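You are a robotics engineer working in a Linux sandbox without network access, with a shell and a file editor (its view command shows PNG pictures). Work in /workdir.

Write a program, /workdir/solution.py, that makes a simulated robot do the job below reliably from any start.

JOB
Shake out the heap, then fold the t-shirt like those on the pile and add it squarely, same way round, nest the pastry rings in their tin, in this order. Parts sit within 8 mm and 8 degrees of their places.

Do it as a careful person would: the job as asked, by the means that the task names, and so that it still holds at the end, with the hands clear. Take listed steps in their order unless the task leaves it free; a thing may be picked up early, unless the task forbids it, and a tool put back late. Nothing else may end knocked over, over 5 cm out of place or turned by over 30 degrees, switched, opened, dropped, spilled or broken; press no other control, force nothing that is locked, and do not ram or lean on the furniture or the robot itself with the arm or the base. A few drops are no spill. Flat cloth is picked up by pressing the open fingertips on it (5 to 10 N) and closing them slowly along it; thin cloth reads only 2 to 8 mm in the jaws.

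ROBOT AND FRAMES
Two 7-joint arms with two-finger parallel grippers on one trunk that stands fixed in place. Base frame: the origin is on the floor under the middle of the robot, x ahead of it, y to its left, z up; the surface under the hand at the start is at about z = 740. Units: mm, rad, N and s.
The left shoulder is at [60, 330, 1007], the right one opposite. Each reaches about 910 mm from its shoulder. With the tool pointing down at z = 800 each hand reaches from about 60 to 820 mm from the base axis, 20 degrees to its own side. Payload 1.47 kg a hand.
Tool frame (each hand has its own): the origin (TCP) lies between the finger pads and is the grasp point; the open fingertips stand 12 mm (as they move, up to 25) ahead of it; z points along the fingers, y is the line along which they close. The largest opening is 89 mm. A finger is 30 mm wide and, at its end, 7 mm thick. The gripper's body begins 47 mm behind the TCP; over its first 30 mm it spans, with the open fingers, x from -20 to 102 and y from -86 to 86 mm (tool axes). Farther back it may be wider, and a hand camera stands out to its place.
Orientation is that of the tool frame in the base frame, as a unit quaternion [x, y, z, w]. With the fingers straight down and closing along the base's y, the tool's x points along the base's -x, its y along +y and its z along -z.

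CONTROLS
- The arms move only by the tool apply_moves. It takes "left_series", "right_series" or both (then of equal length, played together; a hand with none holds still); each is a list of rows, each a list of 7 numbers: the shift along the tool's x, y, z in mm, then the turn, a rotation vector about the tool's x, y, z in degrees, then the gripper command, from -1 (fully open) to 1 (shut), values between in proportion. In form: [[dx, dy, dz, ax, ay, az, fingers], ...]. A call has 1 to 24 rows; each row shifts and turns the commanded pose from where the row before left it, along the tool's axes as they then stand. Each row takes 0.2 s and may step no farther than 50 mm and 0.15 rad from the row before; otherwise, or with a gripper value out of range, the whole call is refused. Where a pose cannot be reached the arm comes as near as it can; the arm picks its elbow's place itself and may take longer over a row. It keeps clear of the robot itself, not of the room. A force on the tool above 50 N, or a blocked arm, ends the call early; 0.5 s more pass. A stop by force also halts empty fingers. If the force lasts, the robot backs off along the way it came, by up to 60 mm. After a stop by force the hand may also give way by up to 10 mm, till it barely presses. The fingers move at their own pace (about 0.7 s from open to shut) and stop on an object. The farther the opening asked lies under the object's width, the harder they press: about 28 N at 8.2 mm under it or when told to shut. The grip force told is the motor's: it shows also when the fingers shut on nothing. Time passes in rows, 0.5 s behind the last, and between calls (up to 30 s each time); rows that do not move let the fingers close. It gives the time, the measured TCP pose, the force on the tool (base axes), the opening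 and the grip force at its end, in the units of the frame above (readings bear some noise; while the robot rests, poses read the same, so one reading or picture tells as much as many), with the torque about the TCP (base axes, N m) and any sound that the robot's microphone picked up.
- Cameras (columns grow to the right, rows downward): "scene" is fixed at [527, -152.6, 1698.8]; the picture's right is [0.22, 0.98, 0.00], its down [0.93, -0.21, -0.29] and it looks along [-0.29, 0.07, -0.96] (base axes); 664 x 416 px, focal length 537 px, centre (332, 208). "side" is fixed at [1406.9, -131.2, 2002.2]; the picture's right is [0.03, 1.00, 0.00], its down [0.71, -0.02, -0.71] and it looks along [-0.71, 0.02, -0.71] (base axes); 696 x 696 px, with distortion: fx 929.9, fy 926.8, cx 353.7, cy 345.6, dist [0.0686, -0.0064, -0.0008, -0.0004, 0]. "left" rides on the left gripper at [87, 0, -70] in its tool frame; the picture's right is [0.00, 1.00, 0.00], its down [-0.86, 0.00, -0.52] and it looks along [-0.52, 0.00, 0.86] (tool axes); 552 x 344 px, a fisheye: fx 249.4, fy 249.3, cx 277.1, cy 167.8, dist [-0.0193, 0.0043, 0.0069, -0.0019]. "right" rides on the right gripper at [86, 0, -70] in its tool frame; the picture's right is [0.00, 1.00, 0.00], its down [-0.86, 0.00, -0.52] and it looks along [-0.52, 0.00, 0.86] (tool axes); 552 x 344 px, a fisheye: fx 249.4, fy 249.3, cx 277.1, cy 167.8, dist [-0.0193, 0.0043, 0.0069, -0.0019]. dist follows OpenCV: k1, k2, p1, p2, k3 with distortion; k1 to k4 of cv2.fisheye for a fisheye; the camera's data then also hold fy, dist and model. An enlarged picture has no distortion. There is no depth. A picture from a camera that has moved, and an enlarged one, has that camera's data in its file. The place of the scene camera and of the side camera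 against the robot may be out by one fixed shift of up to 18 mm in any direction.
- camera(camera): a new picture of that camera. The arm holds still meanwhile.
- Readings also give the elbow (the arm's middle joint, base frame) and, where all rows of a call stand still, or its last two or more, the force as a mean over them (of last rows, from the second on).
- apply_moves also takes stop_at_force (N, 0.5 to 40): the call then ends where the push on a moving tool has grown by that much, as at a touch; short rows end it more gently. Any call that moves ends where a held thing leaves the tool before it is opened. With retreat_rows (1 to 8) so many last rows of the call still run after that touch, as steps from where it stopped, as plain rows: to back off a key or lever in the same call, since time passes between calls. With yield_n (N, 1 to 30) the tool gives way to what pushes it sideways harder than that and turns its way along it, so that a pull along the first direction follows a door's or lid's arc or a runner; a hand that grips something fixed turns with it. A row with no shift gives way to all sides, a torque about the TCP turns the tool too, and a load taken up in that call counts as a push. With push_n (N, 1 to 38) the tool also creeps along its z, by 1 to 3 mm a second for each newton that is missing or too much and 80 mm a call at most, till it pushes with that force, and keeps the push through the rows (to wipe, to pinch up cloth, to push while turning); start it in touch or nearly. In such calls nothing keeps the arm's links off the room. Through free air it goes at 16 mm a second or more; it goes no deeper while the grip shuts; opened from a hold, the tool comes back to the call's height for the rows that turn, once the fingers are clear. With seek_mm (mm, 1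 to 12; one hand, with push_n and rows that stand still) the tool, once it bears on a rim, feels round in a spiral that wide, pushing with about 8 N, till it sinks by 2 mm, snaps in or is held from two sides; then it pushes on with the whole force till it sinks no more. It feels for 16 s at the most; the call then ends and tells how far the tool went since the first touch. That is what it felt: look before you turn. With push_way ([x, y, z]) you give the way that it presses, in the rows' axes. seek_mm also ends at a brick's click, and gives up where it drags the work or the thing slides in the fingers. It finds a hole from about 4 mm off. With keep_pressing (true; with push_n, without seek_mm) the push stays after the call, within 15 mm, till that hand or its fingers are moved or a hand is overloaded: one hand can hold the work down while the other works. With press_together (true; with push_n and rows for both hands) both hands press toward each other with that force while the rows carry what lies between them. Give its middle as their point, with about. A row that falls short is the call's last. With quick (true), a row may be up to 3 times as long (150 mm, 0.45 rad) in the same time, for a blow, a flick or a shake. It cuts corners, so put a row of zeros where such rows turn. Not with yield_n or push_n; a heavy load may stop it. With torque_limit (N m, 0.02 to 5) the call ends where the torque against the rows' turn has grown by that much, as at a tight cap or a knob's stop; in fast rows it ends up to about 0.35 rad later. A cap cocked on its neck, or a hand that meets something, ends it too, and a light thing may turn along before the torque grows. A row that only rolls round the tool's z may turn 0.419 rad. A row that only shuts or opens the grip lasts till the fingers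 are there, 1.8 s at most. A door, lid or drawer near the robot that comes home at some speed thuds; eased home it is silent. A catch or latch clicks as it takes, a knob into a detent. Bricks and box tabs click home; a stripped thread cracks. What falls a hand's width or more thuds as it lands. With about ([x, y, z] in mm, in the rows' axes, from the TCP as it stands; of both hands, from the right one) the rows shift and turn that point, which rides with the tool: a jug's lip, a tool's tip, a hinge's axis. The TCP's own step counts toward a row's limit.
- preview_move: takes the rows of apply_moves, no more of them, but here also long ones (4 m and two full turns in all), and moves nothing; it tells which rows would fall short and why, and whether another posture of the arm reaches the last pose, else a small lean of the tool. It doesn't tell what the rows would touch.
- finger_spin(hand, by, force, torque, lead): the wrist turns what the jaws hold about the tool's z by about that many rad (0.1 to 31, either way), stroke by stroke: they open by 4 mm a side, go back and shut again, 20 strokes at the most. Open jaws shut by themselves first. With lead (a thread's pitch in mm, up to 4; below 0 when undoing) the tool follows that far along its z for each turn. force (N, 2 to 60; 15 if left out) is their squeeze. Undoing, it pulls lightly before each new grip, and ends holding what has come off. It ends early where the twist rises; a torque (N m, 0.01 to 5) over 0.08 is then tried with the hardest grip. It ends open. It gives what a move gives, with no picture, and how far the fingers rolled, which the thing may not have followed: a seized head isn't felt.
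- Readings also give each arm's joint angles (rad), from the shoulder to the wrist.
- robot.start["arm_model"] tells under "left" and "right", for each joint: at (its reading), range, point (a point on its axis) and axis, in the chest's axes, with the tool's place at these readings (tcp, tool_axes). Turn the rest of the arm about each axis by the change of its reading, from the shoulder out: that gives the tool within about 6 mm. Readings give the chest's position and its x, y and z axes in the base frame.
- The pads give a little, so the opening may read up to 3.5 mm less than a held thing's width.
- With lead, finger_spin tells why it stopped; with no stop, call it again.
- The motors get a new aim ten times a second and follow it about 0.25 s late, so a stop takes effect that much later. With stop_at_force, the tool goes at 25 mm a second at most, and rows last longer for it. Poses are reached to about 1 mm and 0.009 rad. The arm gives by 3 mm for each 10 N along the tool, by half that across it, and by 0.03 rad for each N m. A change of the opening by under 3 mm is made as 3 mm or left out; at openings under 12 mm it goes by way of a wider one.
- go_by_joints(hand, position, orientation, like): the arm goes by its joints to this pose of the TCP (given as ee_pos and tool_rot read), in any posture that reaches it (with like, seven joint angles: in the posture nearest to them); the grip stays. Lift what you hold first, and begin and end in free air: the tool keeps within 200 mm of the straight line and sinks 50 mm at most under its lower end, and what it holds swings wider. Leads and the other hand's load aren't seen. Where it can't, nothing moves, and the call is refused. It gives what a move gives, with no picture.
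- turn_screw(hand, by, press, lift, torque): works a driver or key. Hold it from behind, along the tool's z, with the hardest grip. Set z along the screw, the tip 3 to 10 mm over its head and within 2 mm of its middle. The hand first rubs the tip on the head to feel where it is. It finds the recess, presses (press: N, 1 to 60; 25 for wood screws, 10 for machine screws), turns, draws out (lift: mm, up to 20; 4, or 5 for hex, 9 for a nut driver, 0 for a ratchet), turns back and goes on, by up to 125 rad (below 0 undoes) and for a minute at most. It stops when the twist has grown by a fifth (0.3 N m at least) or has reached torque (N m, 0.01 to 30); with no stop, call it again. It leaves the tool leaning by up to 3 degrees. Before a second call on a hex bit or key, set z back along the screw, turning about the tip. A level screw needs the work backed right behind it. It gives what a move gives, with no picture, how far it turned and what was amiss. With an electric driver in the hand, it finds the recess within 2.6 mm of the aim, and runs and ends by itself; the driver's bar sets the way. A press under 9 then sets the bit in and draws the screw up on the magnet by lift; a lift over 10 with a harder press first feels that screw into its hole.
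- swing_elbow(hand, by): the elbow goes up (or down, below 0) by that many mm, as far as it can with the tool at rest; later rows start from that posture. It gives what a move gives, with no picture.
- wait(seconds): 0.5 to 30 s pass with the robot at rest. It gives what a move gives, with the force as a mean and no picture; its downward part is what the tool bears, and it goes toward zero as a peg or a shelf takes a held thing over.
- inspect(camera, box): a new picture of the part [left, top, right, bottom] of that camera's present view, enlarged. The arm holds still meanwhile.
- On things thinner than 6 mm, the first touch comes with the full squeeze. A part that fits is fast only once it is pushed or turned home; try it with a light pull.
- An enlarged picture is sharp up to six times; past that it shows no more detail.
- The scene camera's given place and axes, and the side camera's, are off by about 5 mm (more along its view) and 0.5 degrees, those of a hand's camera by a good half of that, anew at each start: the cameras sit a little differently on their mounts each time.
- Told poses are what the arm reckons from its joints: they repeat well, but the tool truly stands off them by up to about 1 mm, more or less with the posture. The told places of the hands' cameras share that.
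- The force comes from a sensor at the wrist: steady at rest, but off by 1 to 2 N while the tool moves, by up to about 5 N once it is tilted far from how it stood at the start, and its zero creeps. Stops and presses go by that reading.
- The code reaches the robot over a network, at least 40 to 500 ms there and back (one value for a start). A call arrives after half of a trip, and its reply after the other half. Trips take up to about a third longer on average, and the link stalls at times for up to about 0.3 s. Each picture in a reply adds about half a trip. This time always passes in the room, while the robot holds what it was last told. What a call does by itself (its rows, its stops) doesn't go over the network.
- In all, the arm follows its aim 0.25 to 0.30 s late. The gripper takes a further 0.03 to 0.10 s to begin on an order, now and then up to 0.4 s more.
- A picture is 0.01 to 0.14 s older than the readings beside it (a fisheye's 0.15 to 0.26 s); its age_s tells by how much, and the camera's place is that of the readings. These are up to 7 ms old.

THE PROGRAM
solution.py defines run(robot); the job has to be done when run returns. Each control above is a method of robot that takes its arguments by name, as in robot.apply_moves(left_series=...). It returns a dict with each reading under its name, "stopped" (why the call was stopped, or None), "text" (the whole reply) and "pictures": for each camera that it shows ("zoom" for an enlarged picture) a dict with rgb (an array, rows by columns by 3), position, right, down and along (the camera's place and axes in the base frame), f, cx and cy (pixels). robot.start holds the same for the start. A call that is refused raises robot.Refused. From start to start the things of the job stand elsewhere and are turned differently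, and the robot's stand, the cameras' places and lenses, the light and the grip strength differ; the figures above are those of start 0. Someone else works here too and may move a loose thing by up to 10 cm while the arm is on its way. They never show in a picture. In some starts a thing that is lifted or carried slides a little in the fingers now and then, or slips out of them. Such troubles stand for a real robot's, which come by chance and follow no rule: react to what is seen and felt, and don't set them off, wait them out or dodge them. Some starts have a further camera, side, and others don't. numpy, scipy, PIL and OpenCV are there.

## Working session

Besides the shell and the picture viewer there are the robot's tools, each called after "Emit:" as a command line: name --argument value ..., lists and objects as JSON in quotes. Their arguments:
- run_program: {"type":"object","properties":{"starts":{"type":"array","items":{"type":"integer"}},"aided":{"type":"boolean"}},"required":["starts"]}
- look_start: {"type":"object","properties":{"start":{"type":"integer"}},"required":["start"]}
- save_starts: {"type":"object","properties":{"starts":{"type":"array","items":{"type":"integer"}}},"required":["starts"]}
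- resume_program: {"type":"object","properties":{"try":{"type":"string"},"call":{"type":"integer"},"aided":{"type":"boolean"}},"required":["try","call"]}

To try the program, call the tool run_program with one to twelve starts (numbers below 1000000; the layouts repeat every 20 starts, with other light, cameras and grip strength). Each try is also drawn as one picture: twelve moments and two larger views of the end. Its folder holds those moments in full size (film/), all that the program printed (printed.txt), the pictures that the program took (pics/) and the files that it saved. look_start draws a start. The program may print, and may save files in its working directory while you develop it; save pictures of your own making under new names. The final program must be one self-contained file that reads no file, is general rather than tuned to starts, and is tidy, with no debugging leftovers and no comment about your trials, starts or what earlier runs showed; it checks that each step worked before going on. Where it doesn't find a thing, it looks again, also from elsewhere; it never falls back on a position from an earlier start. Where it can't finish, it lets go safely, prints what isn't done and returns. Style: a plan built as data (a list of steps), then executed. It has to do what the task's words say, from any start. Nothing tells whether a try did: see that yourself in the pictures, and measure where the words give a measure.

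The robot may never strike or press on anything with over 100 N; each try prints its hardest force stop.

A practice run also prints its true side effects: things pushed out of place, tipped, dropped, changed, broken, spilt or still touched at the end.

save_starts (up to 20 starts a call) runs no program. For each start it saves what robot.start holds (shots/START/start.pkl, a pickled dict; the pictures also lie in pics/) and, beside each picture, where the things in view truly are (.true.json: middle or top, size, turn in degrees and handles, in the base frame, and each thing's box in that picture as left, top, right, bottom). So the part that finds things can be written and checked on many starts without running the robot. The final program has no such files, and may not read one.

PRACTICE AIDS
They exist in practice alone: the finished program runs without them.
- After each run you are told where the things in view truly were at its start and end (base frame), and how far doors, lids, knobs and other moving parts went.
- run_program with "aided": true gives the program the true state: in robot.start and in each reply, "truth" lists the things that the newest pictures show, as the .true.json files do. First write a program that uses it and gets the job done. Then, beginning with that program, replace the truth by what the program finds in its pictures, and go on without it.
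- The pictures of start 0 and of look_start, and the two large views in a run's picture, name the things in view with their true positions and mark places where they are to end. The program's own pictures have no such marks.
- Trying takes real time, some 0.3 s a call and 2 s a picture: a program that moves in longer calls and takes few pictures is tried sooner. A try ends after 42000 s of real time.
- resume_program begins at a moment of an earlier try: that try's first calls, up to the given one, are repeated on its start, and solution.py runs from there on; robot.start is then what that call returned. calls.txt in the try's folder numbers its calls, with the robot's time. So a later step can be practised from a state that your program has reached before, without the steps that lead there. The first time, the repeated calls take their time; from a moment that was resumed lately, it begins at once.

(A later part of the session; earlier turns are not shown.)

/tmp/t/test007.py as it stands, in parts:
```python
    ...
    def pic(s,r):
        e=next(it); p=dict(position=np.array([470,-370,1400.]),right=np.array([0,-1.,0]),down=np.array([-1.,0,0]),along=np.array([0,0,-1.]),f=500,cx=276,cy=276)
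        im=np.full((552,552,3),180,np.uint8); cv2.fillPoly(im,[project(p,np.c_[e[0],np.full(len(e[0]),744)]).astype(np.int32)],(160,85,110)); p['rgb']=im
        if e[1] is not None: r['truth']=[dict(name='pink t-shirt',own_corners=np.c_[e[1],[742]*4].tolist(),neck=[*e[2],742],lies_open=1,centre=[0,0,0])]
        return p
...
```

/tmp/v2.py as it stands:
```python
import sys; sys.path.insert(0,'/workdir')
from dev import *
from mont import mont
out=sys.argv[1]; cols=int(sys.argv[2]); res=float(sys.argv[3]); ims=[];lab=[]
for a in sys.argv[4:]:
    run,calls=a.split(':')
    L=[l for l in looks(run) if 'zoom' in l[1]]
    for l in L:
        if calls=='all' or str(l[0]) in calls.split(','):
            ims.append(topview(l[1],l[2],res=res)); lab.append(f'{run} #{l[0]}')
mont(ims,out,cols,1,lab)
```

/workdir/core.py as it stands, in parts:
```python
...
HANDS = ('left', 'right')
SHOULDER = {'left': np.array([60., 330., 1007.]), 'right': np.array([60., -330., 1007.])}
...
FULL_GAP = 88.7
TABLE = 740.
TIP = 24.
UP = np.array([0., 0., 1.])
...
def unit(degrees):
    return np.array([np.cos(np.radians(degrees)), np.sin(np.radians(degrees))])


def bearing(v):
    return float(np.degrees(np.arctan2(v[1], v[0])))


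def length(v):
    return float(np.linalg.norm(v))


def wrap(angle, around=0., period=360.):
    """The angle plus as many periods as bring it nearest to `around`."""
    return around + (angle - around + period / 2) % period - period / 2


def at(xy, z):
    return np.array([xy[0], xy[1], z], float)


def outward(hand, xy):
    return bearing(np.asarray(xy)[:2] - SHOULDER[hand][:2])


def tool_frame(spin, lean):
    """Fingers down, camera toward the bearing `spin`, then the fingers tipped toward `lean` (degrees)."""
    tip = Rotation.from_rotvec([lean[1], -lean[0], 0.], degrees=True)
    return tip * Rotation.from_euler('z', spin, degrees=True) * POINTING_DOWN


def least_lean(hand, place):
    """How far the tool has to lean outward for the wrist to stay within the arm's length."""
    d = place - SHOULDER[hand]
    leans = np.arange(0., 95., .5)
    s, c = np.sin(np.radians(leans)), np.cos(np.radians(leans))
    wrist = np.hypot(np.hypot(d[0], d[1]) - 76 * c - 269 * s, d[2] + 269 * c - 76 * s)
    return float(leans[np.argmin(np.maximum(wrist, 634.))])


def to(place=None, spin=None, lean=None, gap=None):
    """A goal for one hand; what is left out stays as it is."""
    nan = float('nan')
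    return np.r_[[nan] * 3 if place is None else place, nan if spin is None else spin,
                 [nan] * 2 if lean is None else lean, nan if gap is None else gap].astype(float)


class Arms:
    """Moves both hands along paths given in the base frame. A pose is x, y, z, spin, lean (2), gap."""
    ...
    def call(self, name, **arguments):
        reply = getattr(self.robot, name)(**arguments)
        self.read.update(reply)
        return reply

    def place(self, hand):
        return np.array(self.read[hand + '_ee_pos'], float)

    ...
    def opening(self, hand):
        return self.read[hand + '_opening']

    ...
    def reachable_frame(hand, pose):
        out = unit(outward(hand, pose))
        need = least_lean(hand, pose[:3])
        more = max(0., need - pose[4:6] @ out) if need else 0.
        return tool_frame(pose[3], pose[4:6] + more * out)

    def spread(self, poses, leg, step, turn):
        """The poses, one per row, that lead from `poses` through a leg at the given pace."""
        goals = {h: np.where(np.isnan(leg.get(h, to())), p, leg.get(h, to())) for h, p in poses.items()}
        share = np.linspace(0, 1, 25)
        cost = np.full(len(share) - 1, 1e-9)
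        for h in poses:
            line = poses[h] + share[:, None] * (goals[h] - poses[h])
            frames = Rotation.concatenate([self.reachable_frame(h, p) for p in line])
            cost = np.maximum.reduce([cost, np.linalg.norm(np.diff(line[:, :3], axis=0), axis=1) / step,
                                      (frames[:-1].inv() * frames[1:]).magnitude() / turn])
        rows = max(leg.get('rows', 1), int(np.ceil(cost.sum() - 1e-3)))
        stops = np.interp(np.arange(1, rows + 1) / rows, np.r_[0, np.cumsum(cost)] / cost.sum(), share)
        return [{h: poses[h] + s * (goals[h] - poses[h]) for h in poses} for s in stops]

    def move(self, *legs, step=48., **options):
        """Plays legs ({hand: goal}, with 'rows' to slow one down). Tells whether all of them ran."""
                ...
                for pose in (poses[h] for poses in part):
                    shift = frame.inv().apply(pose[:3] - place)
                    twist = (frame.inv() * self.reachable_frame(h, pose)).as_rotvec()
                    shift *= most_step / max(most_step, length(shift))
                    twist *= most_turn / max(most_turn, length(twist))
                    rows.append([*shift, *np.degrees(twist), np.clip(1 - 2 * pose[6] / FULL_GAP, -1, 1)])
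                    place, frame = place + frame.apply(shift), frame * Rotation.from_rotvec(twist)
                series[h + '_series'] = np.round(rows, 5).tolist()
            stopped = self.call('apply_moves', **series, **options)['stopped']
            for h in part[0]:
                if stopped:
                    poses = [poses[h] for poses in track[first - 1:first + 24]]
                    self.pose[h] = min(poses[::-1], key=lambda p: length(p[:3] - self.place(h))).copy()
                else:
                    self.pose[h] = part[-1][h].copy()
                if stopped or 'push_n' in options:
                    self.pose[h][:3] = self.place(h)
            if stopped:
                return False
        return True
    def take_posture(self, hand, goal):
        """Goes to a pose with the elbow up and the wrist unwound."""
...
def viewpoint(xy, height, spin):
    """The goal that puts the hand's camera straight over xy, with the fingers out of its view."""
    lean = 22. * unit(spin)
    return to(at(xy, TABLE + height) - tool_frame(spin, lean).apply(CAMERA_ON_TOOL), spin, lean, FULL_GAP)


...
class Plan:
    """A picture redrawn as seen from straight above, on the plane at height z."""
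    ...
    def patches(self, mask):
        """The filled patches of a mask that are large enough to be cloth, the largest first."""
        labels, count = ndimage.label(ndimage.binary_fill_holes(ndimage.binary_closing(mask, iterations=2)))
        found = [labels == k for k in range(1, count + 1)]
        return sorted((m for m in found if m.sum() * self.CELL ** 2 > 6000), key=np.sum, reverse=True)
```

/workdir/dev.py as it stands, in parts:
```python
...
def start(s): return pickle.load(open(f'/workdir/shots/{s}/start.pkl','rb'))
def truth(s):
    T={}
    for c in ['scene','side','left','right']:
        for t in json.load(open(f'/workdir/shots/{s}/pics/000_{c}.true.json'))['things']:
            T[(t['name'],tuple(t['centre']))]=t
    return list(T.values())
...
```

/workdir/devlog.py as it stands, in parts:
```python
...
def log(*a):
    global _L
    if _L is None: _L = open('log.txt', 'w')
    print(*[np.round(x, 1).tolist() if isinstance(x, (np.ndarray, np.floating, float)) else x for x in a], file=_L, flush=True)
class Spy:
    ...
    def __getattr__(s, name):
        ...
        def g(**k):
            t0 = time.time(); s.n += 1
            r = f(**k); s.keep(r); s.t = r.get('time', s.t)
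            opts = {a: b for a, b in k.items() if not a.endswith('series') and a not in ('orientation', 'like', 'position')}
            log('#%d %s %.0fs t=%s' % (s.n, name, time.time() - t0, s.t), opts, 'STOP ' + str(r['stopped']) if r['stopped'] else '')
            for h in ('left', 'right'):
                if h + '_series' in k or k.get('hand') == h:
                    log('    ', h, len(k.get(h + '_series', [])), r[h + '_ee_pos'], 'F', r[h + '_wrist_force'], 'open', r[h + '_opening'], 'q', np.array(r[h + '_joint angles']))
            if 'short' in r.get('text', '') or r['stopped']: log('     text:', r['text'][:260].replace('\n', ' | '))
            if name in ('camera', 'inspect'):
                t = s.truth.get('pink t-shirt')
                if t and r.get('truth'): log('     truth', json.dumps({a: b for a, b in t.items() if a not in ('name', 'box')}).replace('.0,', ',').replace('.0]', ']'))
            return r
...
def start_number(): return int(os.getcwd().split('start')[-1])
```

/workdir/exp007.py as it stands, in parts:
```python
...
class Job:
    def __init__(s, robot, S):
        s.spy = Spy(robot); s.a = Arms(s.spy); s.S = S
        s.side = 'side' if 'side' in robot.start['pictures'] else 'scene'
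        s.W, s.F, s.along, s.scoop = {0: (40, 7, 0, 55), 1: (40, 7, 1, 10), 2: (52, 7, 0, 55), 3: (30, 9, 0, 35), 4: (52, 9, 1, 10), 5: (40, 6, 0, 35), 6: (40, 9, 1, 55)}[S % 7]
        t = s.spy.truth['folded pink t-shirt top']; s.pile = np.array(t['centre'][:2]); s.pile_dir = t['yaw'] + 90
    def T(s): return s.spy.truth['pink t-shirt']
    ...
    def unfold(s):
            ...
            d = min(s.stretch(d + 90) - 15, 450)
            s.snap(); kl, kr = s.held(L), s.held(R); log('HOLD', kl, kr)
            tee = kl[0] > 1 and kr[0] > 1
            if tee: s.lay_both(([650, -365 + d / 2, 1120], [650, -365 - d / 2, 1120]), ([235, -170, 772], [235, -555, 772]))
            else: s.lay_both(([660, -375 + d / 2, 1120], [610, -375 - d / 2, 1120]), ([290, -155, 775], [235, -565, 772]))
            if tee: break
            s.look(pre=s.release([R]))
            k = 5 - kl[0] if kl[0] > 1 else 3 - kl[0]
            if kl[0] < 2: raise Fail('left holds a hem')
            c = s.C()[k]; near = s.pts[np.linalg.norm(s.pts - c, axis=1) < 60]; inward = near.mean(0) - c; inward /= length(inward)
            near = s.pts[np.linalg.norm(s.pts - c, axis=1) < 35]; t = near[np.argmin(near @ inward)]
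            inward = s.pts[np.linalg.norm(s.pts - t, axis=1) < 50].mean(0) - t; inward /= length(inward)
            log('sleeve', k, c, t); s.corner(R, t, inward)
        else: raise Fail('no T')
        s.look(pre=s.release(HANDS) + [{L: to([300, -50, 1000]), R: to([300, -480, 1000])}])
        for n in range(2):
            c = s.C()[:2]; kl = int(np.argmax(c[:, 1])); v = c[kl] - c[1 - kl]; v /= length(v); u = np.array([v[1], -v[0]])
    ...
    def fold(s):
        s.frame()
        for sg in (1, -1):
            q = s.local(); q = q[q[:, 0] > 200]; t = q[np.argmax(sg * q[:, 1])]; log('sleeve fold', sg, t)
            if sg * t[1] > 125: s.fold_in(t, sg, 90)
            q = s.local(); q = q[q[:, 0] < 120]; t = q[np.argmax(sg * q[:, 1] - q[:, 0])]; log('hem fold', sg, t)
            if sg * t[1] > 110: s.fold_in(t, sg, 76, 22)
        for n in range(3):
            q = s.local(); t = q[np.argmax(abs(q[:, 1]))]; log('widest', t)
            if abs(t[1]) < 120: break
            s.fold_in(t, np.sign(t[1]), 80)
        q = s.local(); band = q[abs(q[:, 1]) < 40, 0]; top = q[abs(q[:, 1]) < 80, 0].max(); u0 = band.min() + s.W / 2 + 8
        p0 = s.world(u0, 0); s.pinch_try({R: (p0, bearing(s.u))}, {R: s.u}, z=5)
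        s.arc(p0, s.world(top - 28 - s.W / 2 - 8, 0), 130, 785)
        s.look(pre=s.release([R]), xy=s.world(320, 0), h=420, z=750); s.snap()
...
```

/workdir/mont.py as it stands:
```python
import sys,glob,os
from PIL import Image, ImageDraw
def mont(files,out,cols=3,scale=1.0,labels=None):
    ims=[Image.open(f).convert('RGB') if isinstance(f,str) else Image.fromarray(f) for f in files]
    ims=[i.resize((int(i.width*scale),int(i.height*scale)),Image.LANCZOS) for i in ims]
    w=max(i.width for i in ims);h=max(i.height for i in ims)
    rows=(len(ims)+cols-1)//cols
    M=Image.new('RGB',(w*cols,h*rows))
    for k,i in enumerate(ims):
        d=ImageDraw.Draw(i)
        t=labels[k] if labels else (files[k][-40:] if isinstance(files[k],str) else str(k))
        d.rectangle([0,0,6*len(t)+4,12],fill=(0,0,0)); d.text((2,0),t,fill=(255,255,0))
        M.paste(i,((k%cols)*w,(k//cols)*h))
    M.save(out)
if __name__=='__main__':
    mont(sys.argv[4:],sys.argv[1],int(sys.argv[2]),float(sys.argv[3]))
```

```bash
cd /workdir; python3 - <<'E'
from dev import *
for s in range(20):
    T=truth(s); d={t['name']:t for t in T}
    p=[t for t in T if t['name'].startswith('folded') and t['centre'][2]>760][0]
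    R=[t for t in T if 'ring' in t['name']]
    lo=min(R,key=lambda t:t['centre'][1]-t['size'][0]/2)
    D=np.radians(p['yaw']+90); u=np.array([np.cos(D),np.sin(D)]); v=np.array([-u[1],u[0]]); c=np.array(p['centre'][:2])
    print(s,'pile',p['centre'][:2],p['yaw']+90,'nearR',(c-114*u-95*v).round(),'farR',(c+114*u-95*v).round(),'| low ring',lo['centre'][0],lo['centre'][1]-lo['size'][0]/2,'| cup',d.get('espresso cup',{}).get('centre'),'tr',d.get('white truffle',{}).get('centre'), 'side' in start(s)['pictures'])
print([ (t['name'],t['centre'],t.get('size')) for t in truth(0) if 'ring' not in t['name'] and 'shirt' not in t['name']])
E
```

```text
0 pile [666.0, 32.0] 5.0 nearR [561. -73.] farR [788. -53.] | low ring 304.0 -64.0 | cup [353.0, -638.0, 764.0] tr [283.0, -615.0, 753.0] True
1 pile [686.0, -41.0] -2.0 nearR [ 569. -132.] farR [ 797. -140.] | low ring 325.0 -75.0 | cup None tr None True
2 pile [646.0, 10.0] -11.0 nearR [516. -62.] farR [ 740. -105.] | low ring 403.0 -68.0 | cup [353.0, -638.0, 764.0] tr [283.0, -615.0, 753.0] True
3 pile [634.0, -9.0] 1.0 nearR [ 522. -106.] farR [ 750. -102.] | low ring 384.0 -89.0 | cup [353.0, -638.0, 764.0] tr [283.0, -615.0, 753.0] True
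4 pile [680.0, -32.0] 4.0 nearR [ 573. -135.] farR [ 800. -119.] | low ring 395.0 -96.0 | cup [353.0, -638.0, 764.0] tr [283.0, -615.0, 753.0] True
5 pile [611.0, -72.0] 12.0 nearR [ 519. -189.] farR [ 742. -141.] | low ring 405.0 -89.0 | cup [353.0, -638.0, 764.0] tr [283.0, -615.0, 753.0] True
6 pile [670.0, -4.0] -9.0 nearR [543. -80.] farR [ 768. -116.] | low ring 467.0 -68.0 | cup None tr None True
7 pile [608.0, -20.0] -24.0 nearR [465. -60.] farR [ 674. -153.] | low ring 380.0 -68.0 | cup [353.0, -638.0, 764.0] tr [283.0, -615.0, 753.0] True
8 pile [589.0, -19.0] -6.0 nearR [ 466. -102.] farR [ 692. -125.] | low ring 289.0 -65.0 | cup None tr None True
9 pile [675.0, -4.0] -2.0 nearR [558. -95.] farR [ 786. -103.] | low ring 310.0 -99.0 | cup [353.0, -638.0, 764.0] tr [283.0, -615.0, 753.0] True
10 pile [627.0, 59.0] 0.0 nearR [513. -36.] farR [741. -36.] | low ring 393.0 -61.0 | cup None tr None True
11 pile [644.0, -44.0] 1.0 nearR [ 532. -141.] farR [ 760. -137.] | low ring 427.0 -104.0 | cup None tr None True
12 pile [690.0, 15.0] -17.0 nearR [553. -43.] farR [ 771. -109.] | low ring 427.0 -79.0 | cup None tr None True
13 pile [627.0, 33.0] 14.0 nearR [539. -87.] farR [761. -32.] | low ring 385.0 -85.0 | cup None tr None True
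14 pile [620.0, -33.0] -8.0 nearR [ 494. -111.] farR [ 720. -143.] | low ring 404.0 -76.0 | cup None tr None True
15 pile [639.0, 41.0] 0.0 nearR [525. -54.] farR [753. -54.] | low ring 298.0 -79.0 | cup None tr None True
16 pile [617.0, 36.0] 10.0 nearR [521. -77.] farR [746. -38.] | low ring 407.0 -59.0 | cup None tr None True
17 pile [614.0, -19.0] 4.0 nearR [ 507. -122.] farR [ 734. -106.] | low ring 421.0 -115.0 | cup None tr None True
18 pile [583.0, 43.0] 8.0 nearR [483. -67.] farR [709. -35.] | low ring 278.0 -103.0 | cup None tr None True
19 pile [609.0, -22.0] -17.0 nearR [472. -80.] farR [ 690. -146.] | low ring 373.0 -110.0 | cup [353.0, -638.0, 764.0] tr [283.0, -615.0, 753.0] True
[('espresso cup', [353.0, -638.0, 764.0], [68.0, 54.0, 48.0]), ('white truffle', [283.0, -615.0, 753.0], [28.0, 28.0, 26.0])]
```

```bash
cd /workdir; python3 /tmp/v2.py viz/a.png 4 1.7 007_start0:10,18,28,38 007_start2:10,18,28,37 007_start4:10,18,28; grep -hE "^(tip|stretch|HOLD|left holds|sleeve [0-9])" runs/007_start[0-6]/log.txt | cut -c1-90 | paste - - - | head -30
```

```text
tip [330.0, -330.0] dist 242.1 truth (3, np.float64(9.486832980505138))	left holds (3, 20)	tip [536.0, -396.0] dist 369.7 truth (2, np.float64(37.013511046643494))
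stretch 389.3 -> 454.1 open 4.1 6.1	HOLD (3, 19) (1, 57)	sleeve 2 [357.0, -613.0] [356.0, -616.0]
stretch 422.5 -> 476.2 open 4.1 5.2	HOLD (3, 19) (2, 27)	stretch 269.7 -> 339.1 open 0.0 6.1
tip [502.0, -280.0] dist 241.0 truth (2, np.float64(16.278820596099706))	left holds (2, 33)	tip [600.0, -322.0] dist 381.0 truth (0, np.float64(1.4142135623730951))
stretch 397.1 -> 487.1 open 2.5 3.2	HOLD (2, 32) (0, 32)	sleeve 3 [498.0, -518.0] [506.0, -530.0]
stretch 405.8 -> 475.0 open 2.5 3.6	HOLD (2, 30) (3, 25)	stretch 270.3 -> 308.6 open 3.2 3.6
tip [474.0, -294.0] dist 226.1 truth (3, np.float64(15.033296378372908))	left holds (3, 19)	tip [550.0, -382.0] dist 371.4 truth (2, np.float64(19.4164878389476))
stretch 388.9 -> 476.4 open 4.9 7.3	HOLD (3, 19) (2, 37)	stretch 269.0 -> 304.7 open 3.5 3.5
tip [362.0, -340.0] dist 215.2 truth (2, np.float64(8.0))	left holds (2, 27)	tip [590.0, -398.0] dist 412.8 truth (3, np.float64(11.313708498984761))
stretch 418.3 -> 490.2 open 2.8 4.4	HOLD (2, 27) (3, 29)	stretch 268.7 -> 319.6 open 3.2 3.9
tip [500.0, -316.0] dist 205.0 truth (3, np.float64(17.26267650163207))	left holds (2, 316)	tip [496.0, -576.0] dist 487.0 truth (1, np.float64(159.07859692617356))
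stretch 417.7 -> 510.5 open 0.0 4.8	HOLD (1, 522) (1, 156)	tip [356.0, -316.0] dist 238.7 truth (3, np.float64(12.806248474865697))
left holds (3, 21)	tip [476.0, -404.0] dist 333.4 truth (1, np.float64(54.70831746635972))	stretch 358.1 -> 446.8 open 3.6 7.2
HOLD (3, 21) (1, 113)	sleeve 2 [439.0, -586.0] [434.0, -592.0]	stretch 420.0 -> 464.1 open 3.6 3.6
HOLD (3, 21) (2, 29)	stretch 262.5 -> 302.0 open 3.2 3.6	tip [350.0, -318.0] dist 240.2 truth (3, np.float64(12.727922061357855))
left holds (3, 32)	tip [584.0, -320.0] dist 365.9 truth (1, np.float64(20.615528128088304))	stretch 385.1 -> 472.3 open 3.1 3.6
HOLD (3, 33) (1, 38)	sleeve 2 [548.0, -493.0] [552.0, -498.0]	stretch 405.7 -> 448.6 open 3.1 2.7
HOLD (3, 32) (2, 29)	stretch 262.8 -> 335.1 open 3.6 0.0	
```

View /workdir/viz/a.png

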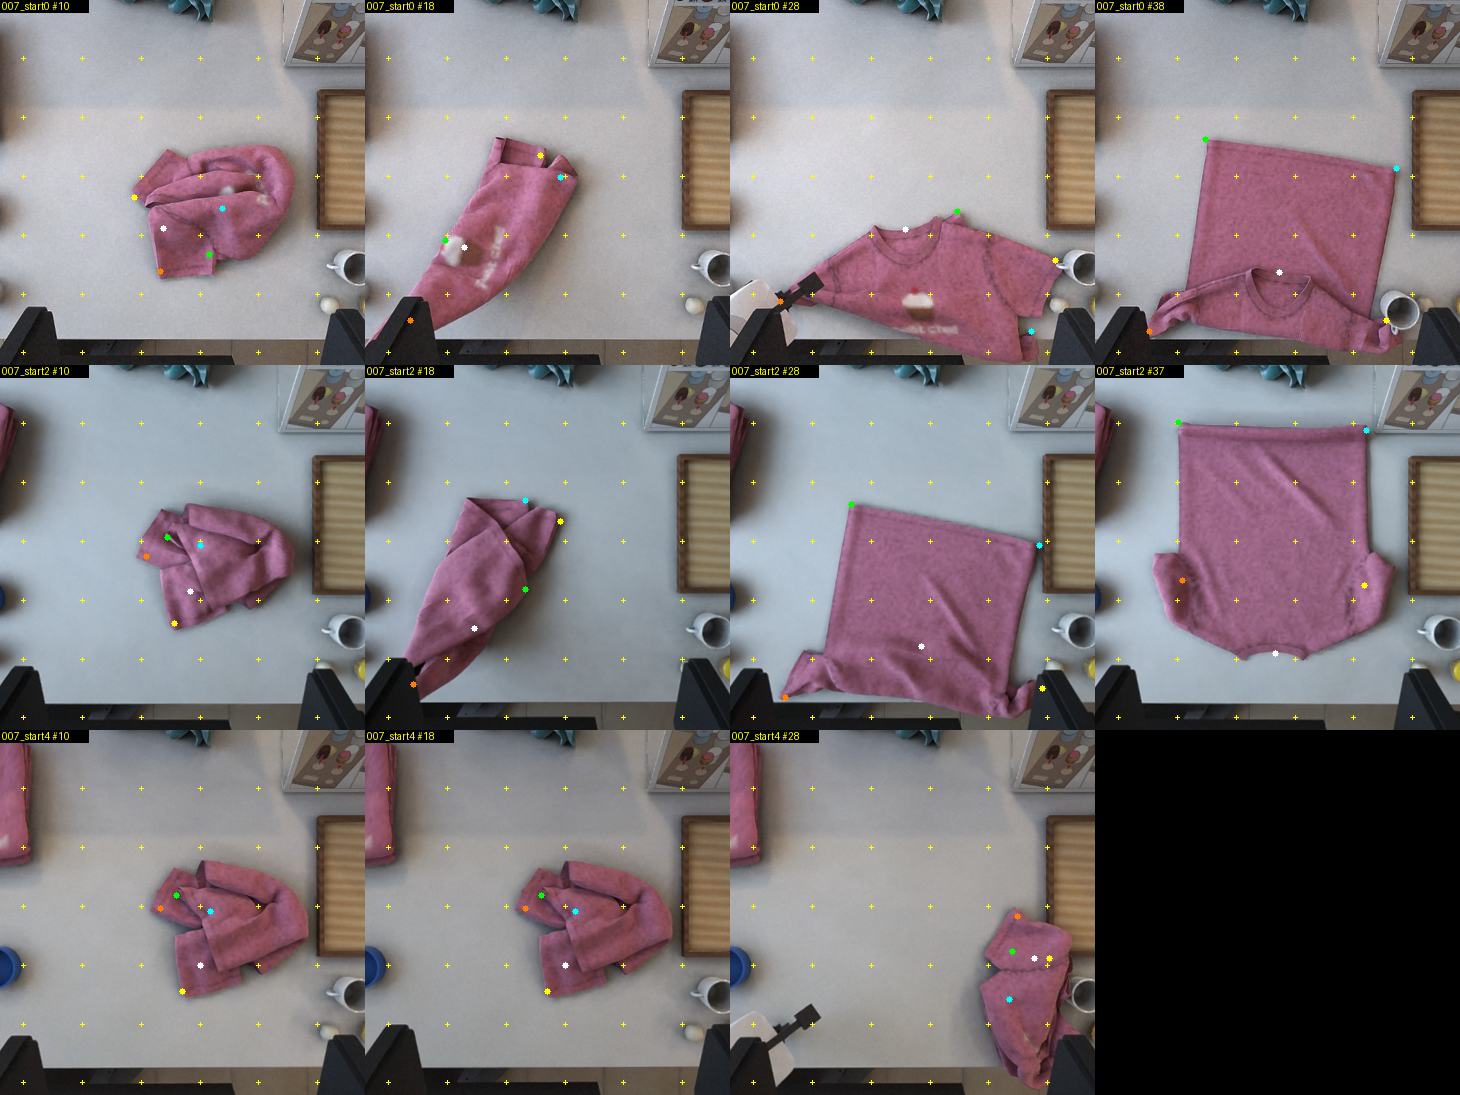

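```bash
cd /workdir; python3 - <<'E'
s=open('core.py').read()
a=s.index('def least_lean'); b=s.index('def to(')
s=s[:a]+'''def lean_needed(hand, place, lean=(0., 0.)):
    """How much the tool has to lean outward, on top of `lean`, for the wrist to stay within the arm's length."""
    more = np.arange(0., 80., .5)
    leans = np.radians(np.asarray(lean) + more[:, None] * unit(outward(hand, place)))
    tilt = np.linalg.norm(leans, axis=1, keepdims=True)
    ways = np.hstack([leans * np.sinc(tilt / np.pi), -np.cos(tilt)])
    wrist = place - 269 * ways - SHOULDER[hand]
    along = (wrist * ways).sum(1)
    across = np.linalg.norm(wrist - along[:, None] * ways, axis=1)
    return float(more[np.argmin(np.maximum(np.hypot(along, across - 76), 634.))])


'''+s[b:]
a=s.index('        out = unit(outward(hand, pose))'); b=s.index('    def spread')
s=s[:a]+'''        more = lean_needed(hand, pose[:3], pose[4:6])
        return tool_frame(pose[3], pose[4:6] + more * unit(outward(hand, pose)))

'''+s[b:]
s=s.replace('''            stopped = self.call('apply_moves', **series, **options)['stopped']
''','''            stopped = self.call('apply_moves', **series, **options)['stopped']
            if 'push_n' not in options:
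                stopped = stopped or any(length(p[:3] - self.place(h)) > 18 for h, p in part[-1].items())
''')
open('core.py','w').write(s)
s=open('devlog.py').read()
s=s.replace("log('     text:', r['text'][:260].replace('\\n', ' | '))","log('     text:', ' | '.join(l for l in r['text'].split('\\n') if not l.startswith(('left_','right_','chest','time')))[:500])")
open('devlog.py','w').write(s)
E
cat > exp008.py <<'E'
import sys, traceback; sys.path.insert(0, '/workdir')
from core import *
from devlog import *
FAST, BRISK = 125., 80.
L, R = 'left', 'right'
SIDE = {L: 1, R: -1}
class Fail(Exception): pass
def square_end(pts, toward, depth=25):
    """the straight end of a shape that faces the bearing `toward`: its two corners (left, right seen along it) and normal"""
    def score(a):
        p = pts @ unit(a); return (p > p.max() - 14).sum()
    a = max(np.arange(toward - 40, toward + 41, 1.), key=score); u, v = unit(a), unit(a + 90)
    band = pts[pts @ u > (pts @ u).max() - depth]
    return band[np.argmax(band @ (u + v))], band[np.argmax(band @ (u - v))], a
class Job:
    def __init__(s, robot, S):
        s.spy = Spy(robot); s.a = Arms(s.spy); s.S = S
        s.side = 'side' if 'side' in robot.start['pictures'] else 'scene'
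        s.plan_no, s.carry_kind, s.rise, s.W, s.inset, s.line = {
            0: (2, 65, .85, 30, 19, 98), 1: (2, 65, .6, 36, 14, 98), 2: (2, 0, .85, 24, 17, 98), 3: (2, 45, .85, 32, -1, 102),
            4: (2, 0, .7, 30, 12, 90), 5: (8, 0, .7, 30, 19, 98), 6: (11, 65, .7, 30, 19, 98)}[S % 7]
        s.F = 8
        t = s.spy.truth['folded pink t-shirt top']; s.pile = np.array(t['centre'][:2]); s.pile_dir = t['yaw'] + 90
    def T(s): return s.spy.truth['pink t-shirt']
    def C(s): return np.array(s.T()['own_corners'])[:, :2]
    def snap(s): s.a.call('camera', camera=s.side)
    def look(s, hand=R, xy=(470, -370), h=560, spin=0., z=744, pre=()):
        goal = viewpoint(xy, h, spin)
        if abs(s.a.read[hand + '_joint angles'][2]) > .9:
            if pre: s.a.move(*pre, step=FAST)
            s.a.take_posture(hand, goal); s.a.pose[hand][6] = FULL_GAP; s.a.move({hand: to()})
        else: s.a.move(*pre, {hand: goal}, step=FAST)
        s.pic = s.a.call('inspect', camera=hand, box=[147, 3, 407, 263])['pictures']['zoom']
        p = Plan(s.pic, z); d = p.xy - s.pile; u = unit(s.pile_dir)
        pile = (abs(d @ u) < 132) & (abs(d @ [-u[1], u[0]]) < 104)
        f = p.patches(p.pink & ~pile)
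        s.plan = p; s.mask = f[0] if f else p.pink
        s.pts = p.xy[s.mask]
        return s.pts
    def held(s, hand):
        c = np.array(s.T()['own_corners']); d = np.linalg.norm(c - s.a.place(hand), axis=1); k = int(np.argmin(d)); return k, round(float(d[k]))
    def holds(s, hand): return .7 < s.a.opening(hand) < 22
    def pinch(s, grips, W, z=0):
        over, down = {}, {}
        for h, (xy, spin) in grips.items():
            need = lean_needed(h, at(xy, 765)); c = unit(spin) @ unit(outward(h, xy))
            lean = np.clip(need / c * 1.1, -35, 35) if need else 0.
            tcp = at(xy, TABLE + z + 9 + 15 * abs(np.sin(np.radians(lean)))) - TIP * tool_frame(spin, lean * unit(spin)).apply(UP)
            over[h] = to(tcp + 60 * UP, spin, lean * unit(spin), W); down[h] = to(tcp)
            log('pinch', h, np.array(xy), 'spin', spin, 'lean', float(lean), 'W', W)
        s.go(over, {**down, 'step': 35}, step=FAST)
        p = {h: s.a.pose[h][:3].copy() for h in grips}
        legs = [{**{h: to() for h in grips}, 'rows': 4}]
        for i, g in enumerate([*np.arange(W - 6, 11, -6.), 0, 0, 0]):
            legs.append({h: to(p[h] + at(unit(s.a.pose[h][3]), 0) * .3 * (1 - i % 2), gap=g) for h in grips})
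        s.a.move(*legs, push_n=s.F)
        log('pinched', {h: s.a.opening(h) for h in grips})
        return all(s.holds(h) for h in grips)
    def pinch_try(s, grips, inward, W, **k):
        for n in range(3):
            if s.pinch(grips, W, **k): return
            grips = {h: (g[0] + 8 * inward[h], g[1]) for h, g in grips.items() if not s.holds(h)}
            s.snap(); W += 10
            s.a.move({h: to(s.a.place(h) + 30 * UP, gap=W) for h in grips})
        raise Fail('pinch')
    def corner(s, hand, t):
        inward = s.pts[np.linalg.norm(s.pts - t, axis=1) < 50].mean(0) - t; inward /= length(inward)
        out = outward(hand, t); spin = out if lean_needed(hand, at(t, 765)) else wrap(bearing(inward), out, 180)
        s.pinch_try({hand: (t + 23 * inward, spin)}, {hand: inward}, 38)
    def release(s, hands, gap=32):
        return [{**{h: to(s.a.pose[h][:3] + UP * .5, gap=gap) for h in hands}, 'rows': 3},
                {**{h: to(s.a.pose[h][:3] - 70 * s.a.frame(h).apply(UP)) for h in hands}, 'step': 35}]
    def go(s, *legs, **k):
        if not s.a.move(*legs, **k): s.snap(); raise Fail('stopped')
    def shake(s, goals, way):
        return [{**{h: to(p + k * np.array(way, float)) for h, p in goals.items()}, 'step': 140} for k in (1, -1, 1, -1, 0)]
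    def both(s, x, yc, d, z, **k): return {**{h: to([x, yc + SIDE[h] * d / 2, z]) for h in HANDS}, **k}
    def raise_both(s, d, z, spins, yc, x=500):
        a = s.a; pl, pr = a.place(L), a.place(R); zz = max(pl[2], pr[2], 880)
        top = {h: np.array([x, yc + SIDE[h] * d / 2, z]) for h in HANDS}
        return [{L: to(at(pl, zz)), R: to(at(pr, zz))}, {h: to(top[h], sp, (0, 0)) for h, sp in zip(HANDS, spins)}, *s.shake(top, (45, 0, 0))]
    def unfold(s):
        a = s.a
        a.take_posture(R, viewpoint((470, -370), 560, 0.)); a.take_posture(L, viewpoint((370, 60), 460, -45.))
        c = s.look(z=790).mean(0); log('heap', c, s.T()['centre'])
        s.go({R: to(at(c, 900), 0, (0, 0))}, {R: to(at(c, 833)), 'step': 35}, {R: to(at(c, 832), gap=0)}, {R: to(at(c, 830)), 'rows': 4}, step=FAST)
        top = np.array([400, -250, 1150.]); end = np.array([440, -470, 775.])
        s.go({R: to(at(c, 980))}, {R: to(top)}, *s.shake({R: top}, (0, 0, 50)), {R: to([340, -190, 1080]), 'step': 45}, {R: to(end), 'step': 48}, step=BRISK)
        s.look(pre=s.release([R], 50))
        a.move({R: to([330, -520, 1100])}, step=FAST)
        k = 2 if s.plan_no == 8 else 3
        near = s.pts[np.linalg.norm(s.pts - s.C()[k], axis=1) < 30]; t = near[np.argmax(np.linalg.norm(near - end[:2], axis=1))]
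        log('far tip', s.pts[np.argmax(np.linalg.norm(s.pts - end[:2], axis=1))], 'taken', t)
        s.corner(L, t)
        p = a.place(L); top = np.array([480, -290, 1320.])
        s.go({L: to(at(p, 900))}, {L: to(top, -55, (0, 0))}, *s.shake({L: top}, (0, 0, 45)), {L: to([540, -350, 1270]), 'step': 40}, {L: to([260, -150, 950]), 'step': 48}, step=BRISK)
        s.look(xy=(490, -390)); log('left holds', s.held(L))
        s.corner(R, s.pts[np.argmax(np.linalg.norm(s.pts - [260, -150.], axis=1))])
        for n in range(4):
            yc = -315 if n == 0 else -350
            s.go(*s.raise_both(435, 1180, (-55, 0), yc), s.both(640, yc, 435, 1110, step=60), step=BRISK)
            s.snap(); kl, kr = s.held(L), s.held(R); log('HOLD', kl, kr)
            s.go({L: to([265, yc + 200, 850 if n == 0 else 785]), R: to([245, yc - 200, 778])})
            s.look(pre=s.release([R]))
            c0, c1, ang = square_end(s.pts, 0); log('far end', c0, c1, ang, length(c0 - c1))
            if kl[0] > 1 and kr[0] > 1: break
            if kl[0] < 2: raise Fail('left holds a hem')
            c = s.C()[5 - kl[0]]; near = s.pts[np.linalg.norm(s.pts - c, axis=1) < 60]; inward = near.mean(0) - c; inward /= length(inward)
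            near = s.pts[np.linalg.norm(s.pts - c, axis=1) < 35]; t = near[np.argmin(near @ inward)]
            log('sleeve', c, t); s.corner(R, t)
        else: raise Fail('no T')
        s.go({L: to([250, min(yc + 200, -160), 778])})
        s.look(pre=s.release([L]) + [{L: to([300, -50, 1000])}])
        c0, c1, ang = square_end(s.pts, 0); log('hem', c0, c1, ang, length(c0 - c1), s.C()[:2])
        d = s.take_hem(c0, c1, ang) + 12; s.yc = -355
        s.go(*s.raise_both(d, 1220, (-90, -90), s.yc, 560), s.both(725, s.yc, d, 1180, step=60), s.both(262, s.yc, d, 770, step=48), step=BRISK)
        s.look(pre=s.release(HANDS) + [{L: to([330, 0, 1050], -50), R: to([450, -450, 1000])}])
        log('FLAT', s.T()['lies_open'])
    def take_hem(s, cl, cr, ang, spins=(-90, -90)):
        """cl, cr: corners for the left and right hand; ang: outward normal of the hem"""
        u = unit(ang); v = (cl - cr) / length(cl - cr); grips, inward = {}, {}
        for h, c, sp in zip(HANDS, (cl, cr), spins):
            if s.inset < 0:
                diag = (u + SIDE[h] * v) / np.sqrt(2); grips[h] = (c - 26 * diag, wrap(bearing(diag) + 90, sp, 180)); inward[h] = -diag
            else: grips[h] = (c - s.inset * u - 19 * SIDE[h] * v, wrap(ang + 90, sp, 180)); inward[h] = -u
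        s.pinch_try(grips, inward, s.W)
        s.tips = {h: (s.a.place(h) + TIP * s.a.frame(h).apply(UP))[:2] for h in HANDS}
        return length(s.tips[L] - s.tips[R])
    def lay_away(s, half):
        c1, c0, ang = square_end(s.pts, 180); u = -unit(ang); m = (c0 + c1) / 2
        q = (s.pts - m) @ np.array([u, [-u[1], u[0]]]).T; top = q[abs(q[:, 1]) < 80, 0].max()
        log('flat', c0, c1, ang, 'length', top)
        d = s.take_hem(c0, c1, ang) + 8; hang = top - (sum(s.tips.values()) / 2 - m) @ u; log('hang', hang, 'd', d)
        yc = s.yc; x0 = 232; z0 = TABLE + TIP
        s.go({**{h: to(at(s.a.place(h), 860), -90, (0, 0)) for h in HANDS}}, s.both(x0 - 10, yc, d, z0 + hang + 25), s.both(x0 - 10, yc, d, z0 + hang + 12, rows=3), step=48)
        s.snap()
        if half:
            P = 222; fold = x0 + P; rest = hang - P - 6
            legs = [s.both(fold + .72 * rest, yc, d, z0 + .62 * rest), s.both(fold + .72 * rest, yc, d, z0 + .62 * rest, rows=1)]
            s.go(*legs); s.snap()
            s.go(*[s.both(fold + rest * np.cos(t), yc, d, z0 + 10 * t / np.pi + .75 * rest * np.sin(t)) for t in np.linspace(.9, np.pi, 10)])
        else: s.go(s.both(x0 + hang + 5, yc, d, 778))
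        s.look(pre=s.release(HANDS) + [{L: to([330, 0, 1050], -50), R: to([400, -450, 1000])}], xy=(400, -360), h=500, z=746)
    def frame(s, toward):
        c0, c1, ang = square_end(s.pts, toward, 20); s.o = (c0 + c1) / 2; s.u = -unit(ang); s.v = unit(ang - 90)
        q = s.local(); log('frame', c0, c1, ang, 'width', length(c0 - c1), 'extent', q.min(0), q.max(0))
    def local(s): return (s.pts - s.o) @ np.array([s.u, s.v]).T
    def world(s, u, v): return s.o + u * s.u + v * s.v
    def arc(s, hand, p0, p1, rise, z1, lean=30, spin=None):
        n = max(6, int(length(p1 - p0) / 20)); legs = []; back = (p0 - p1) / length(p0 - p1); sp0 = s.a.pose[hand][3]
        for t in np.linspace(0, np.pi, n + 1)[1:]:
            ln = lean * t / np.pi * back; sp = sp0 if spin is None else sp0 + spin * t / np.pi
            tip = at(p0 + (p1 - p0) * (1 - np.cos(t)) / 2, 744 + (z1 - 744) * t / np.pi + rise * np.sin(t))
            legs.append({hand: to(tip - TIP * tool_frame(sp, ln).apply(UP), sp, ln)})
        s.go(*legs)
    def fold_sleeve(s, sg, z1, view):
        q = s.local(); t = q[np.argmax(sg * q[:, 1] - 1000 * (abs(q[:, 0] - s.sleeve_u) > 90))]; W = max(s.W, 30)
        g = np.array([t[0] - 8, t[1] - sg * (W / 2 + 8)]); p0 = s.world(*g); p0[1] = max(p0[1], -578 + W / 2 - 10); g[1] = (p0 - s.o) @ s.v
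        log('sleeve fold', sg, t, g)
        s.pinch_try({R: (p0, wrap(bearing(s.u), 0, 180))}, {R: -sg * s.v}, W)
        rho = abs(g[1]) - s.line
        s.arc(R, p0, s.world(g[0], sg * (s.line - rho)), s.rise * rho, z1)
        s.look(pre=s.release([R]), **view); q = s.local(); log('extent', q.min(0), q.max(0))
    def fold_half_first(s):
        s.lay_away(True); s.frame(0); s.sleeve_u = 110; view = dict(xy=(380, -360), h=440, z=748)
        s.fold_sleeve(1, 756, view); s.fold_sleeve(-1, 762, view); s.snap()
    def fold_classic(s):
        if s.plan_no == 11: s.lay_away(False)
        far = s.plan_no == 11; s.frame(0 if far else 180); s.sleeve_u = 310; view = dict(xy=(440, -360), h=520, z=746)
        q = s.local(); half = q[q[:, 0] < 30, 1].max()
        for sg in (1, -1):
            inset = 19; p0 = s.world(inset, sg * (half - 19)); left = (sg * s.v)[1] > 0
            h = L if left and not far else R
            out = bearing(sg * s.v); turn = -180 if sg > 0 else 180
            sp = wrap(out, outward(h, p0) - turn / 2)
            s.pinch_try({h: (p0, sp)}, {h: s.u}, 30)
            s.arc(h, p0, s.world(inset + 4, sg * 20), 45, 754, 0, turn)
            s.a.move(*s.release([h]), {h: to([330, 0, 1050], -50) if h == L else to(at(s.world(60, 0), 900))}, step=FAST)
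            if h == R: s.look(**view)
        s.fold_sleeve(1, 752, view); s.fold_sleeve(-1, 758, view)
        q = s.local(); top = q[abs(q[:, 1]) < 80, 0].max(); u0 = q[abs(q[:, 1]) < 30, 0].min() + 22
        p0 = s.world(u0, 0); s.pinch_try({R: (p0, wrap(bearing(s.v), -80 if not far else 80, 180))}, {R: s.u}, 40, z=10)
        s.arc(R, p0, s.world(top - 35 - 22, 0), 130, 760, 25 if far else 0)
        s.look(pre=s.release([R]), xy=s.world(310, 0), h=440, z=750); s.snap()
    def packet(s):
        q = s.local(); lo, hi = np.percentile(q[:, 1], [2, 98]); mid = (lo + hi) / 2
        edge = q[abs(q[:, 1] - mid) < 60, 0].min(); band = q[(q[:, 0] > edge + 10) & (q[:, 0] < edge + 40), 1]
        log('packet', q.min(0), q.max(0), 'edge', edge, 'mid', mid, 'sides', band.min(), band.max())
        return edge, mid, band.min(), band.max()
    def scoop(s, grips, depth, g=38):
        """grips: hand -> (edge point, way in, spin)"""
        sn, cs = np.sin(np.radians(35)), np.cos(np.radians(35))
        def low(ahead, gap, up=0., **k):
            return {**{h: to(at(E + d * (ahead + gap / 2 * cs - TIP * sn), TABLE + 1 + up + TIP * cs + (gap / 2 + 7) * sn), sp, 35 * d, gap if gap > 10 else 0) for h, (E, d, sp) in grips.items()}, **k}
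        s.go(low(-14, g, 60), low(-14, g, 6, step=35), step=FAST)
        s.go(low(-14, g, rows=2), low(depth, g, rows=4))
        for h in grips: s.a.call('camera', camera=h)
        s.go(low(depth + 2, 11, 1, rows=4), low(depth + 2, 10, 2, rows=3))
        log('scooped', {h: s.a.opening(h) for h in grips})
        if not all(s.holds(h) for h in grips): s.snap(); raise Fail('scoop')
    def carry_two(s):
        a = s.a; edge, mid, lo, hi = s.packet(); depth = 24
        E = {L: s.world(edge + 24, lo), R: s.world(edge + 24, hi)}; way = {L: s.v, R: -s.v}; base = wrap(bearing(-s.u))
        s.scoop({h: (E[h], way[h], base) for h in HANDS}, depth)
        half = (hi - lo) / 2 - depth - 2; m = (E[L] + E[R]) / 2; D = unit(s.pile_dir)
        def hold(xy, z, heading, roll, lean, half=half, gap=None, **k):
            leg = dict(k)
            for h in HANDS:
                out = unit(heading + 90) * SIDE[h]; sp = heading - SIDE[h] * roll
                leg[h] = to(at(xy + half * out, z) - TIP * tool_frame(sp, -lean * out).apply(UP), sp, -lean * out, gap)
            return leg
        k = s.carry_kind
        s.go(hold(m + 15 * s.u, 800, base, 25, (35 + k) / 2), hold(m + 60 * s.u, 900, base, 60, k), hold(m + 120 * s.u, 1010, base, 90, k)); s.snap()
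        hang = 200
        s.go(hold(s.pile * .5 + m * .5 + 40 * D, 1020, s.pile_dir, 90, k), hold(s.pile + 118 * D, 784 + hang + 14, s.pile_dir, 90, 45), {L: to(), 'rows': 2}, step=40); s.snap()
        near = s.pile - (114.5 - 24) * D
        s.go(hold(s.pile + 20 * D, 895, s.pile_dir, 125, 50), hold(near, 796, s.pile_dir, 162, 50), step=35); s.snap()
        s.go(hold(near, 797, s.pile_dir, 162, 50, half - 6, 28, rows=3), hold(near, 800, s.pile_dir, 162, 50, half + 45), hold(near, 900, s.pile_dir, 130, 40, half + 90), step=25)
        s.a.move({L: to([350, 200, 1050], -60, (0, 0)), R: to([480, -200, 1050], 60, (0, 0))}, step=FAST)
    def carry_one(s):
        a = s.a; edge, mid, lo, hi = s.packet(); d = s.u; depth = 38 if s.plan_no == 2 else 26
        s.scoop({R: (s.world(edge, mid), d, wrap(bearing(d) - 90))}, depth)
        p = a.place(R); D = unit(s.pile_dir); final = s.pile_dir + 90; bite = depth - 4
        s.go({R: to(at(p[:2] + 50 * d, 880), lean=25 * d)}, {R: to(at(p[:2] + 110 * d, 1050), lean=(0, 0))}); s.snap()
        far = s.pile + 130 * D
        s.go({R: to(at(s.pile * .5 + p[:2] * .5 + 60 * D, 1050), final), 'rows': 14 if s.plan_no == 8 else 5}, {R: to(at(far, 1030), lean=25 * D)}, {R: to(), 'rows': 2}, step=40); s.snap()
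        s5 = np.sqrt(.5); Ef = s.pile - (114.5 - bite) * D
        def low(tip, g, z): return at(tip + D * (g / 2 - TIP) * s5, z + (TIP + g / 2 + 7) * s5)
        s.go({R: to(at(far - 10 * D, 995)), 'step': 25}, {R: to(low(Ef, 8, 786), lean=45 * D)}, step=35); s.snap()
        s.go({R: to(low(Ef, 30, 784), gap=30), 'rows': 3}, {R: to(low(Ef - 55 * D, 30, 784))}, {R: to(low(Ef - 70 * D, 30, 880))}, step=25)
def run(robot):
    j = Job(robot, start_number())
    try:
        j.unfold()
        j.fold_half_first() if j.plan_no == 2 else j.fold_classic()
        j.carry_two() if j.carry_kind else j.carry_one()
        j.look(xy=j.pile, h=400, spin=outward(R, j.pile), z=790); j.snap(); print('done')
    except Exception as e: log(traceback.format_exc()); print('error', repr(e)[:40])
E
cat /tmp/t/test007.py; ls /tmp/t
```

```text
import sys; sys.path.insert(0,'/workdir')
import numpy as np, cv2
from fake import Fake; import exp007 as X
from dev import project
def shirt(o,ang,kl):
    H=np.array([(0,148),(0,-148),(250,-148),(235,-195),(330,-250),(430,-53),(430,53),(330,250),(235,195),(250,148)],float)
    u=X.unit(ang); v=np.array([-u[1],u[0]]); P=o+H@np.array([u,v]); c=P[[0,1,4,7]] if kl==0 else P[[1,0,7,4]]
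    return P,c,o+415*u
for kl in (0,1):
    seq=[(np.array([[440,-280],[440,-380],[540,-380],[540,-280.]]),None),(np.array([[480,-520],[350,-300],[377,-260],[430,-300.]]),None),(np.array([[260,-150],[450,-350],[520,-340],[500,-280.]]),None)]
    P,c,n=shirt(np.array([560,-362.]),180,kl); seq+= [(P,c,n)]
    P,c,n=shirt(np.array([240,-362.]),0,0) if kl==0 else shirt(np.array([690,-362.]),180,0); seq+=[(P,c,n)]*8
    P=np.array([[460,-270],[460,-455],[680,-455],[680,-270.]]) if kl==0 else np.array([[470,-270],[470,-455],[250,-455],[250,-270.]]); seq+=[(P,c,n)]*3
    it=iter(seq)
    def pic(s,r):
        e=next(it); p=dict(position=np.array([470,-370,1400.]),right=np.array([0,-1.,0]),down=np.array([-1.,0,0]),along=np.array([0,0,-1.]),f=500,cx=276,cy=276)
        im=np.full((552,552,3),180,np.uint8); cv2.fillPoly(im,[project(p,np.c_[e[0],np.full(len(e[0]),744)]).astype(np.int32)],(160,85,110)); p['rgb']=im
        if e[1] is not None: r['truth']=[dict(name='pink t-shirt',own_corners=np.c_[e[1],[742]*4].tolist(),neck=[*e[2],742],lies_open=1,centre=[0,0,0])]
        return p
    f=Fake(0,pic); j=X.Job(f,kl); j.held=lambda h:(2,0) if h=='left' else (3,0)
    j.unfold(); j.fold(); j.carry(); print('t',f.t,f.n,j.toward)
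test007.py
x_start0
x_start5
```

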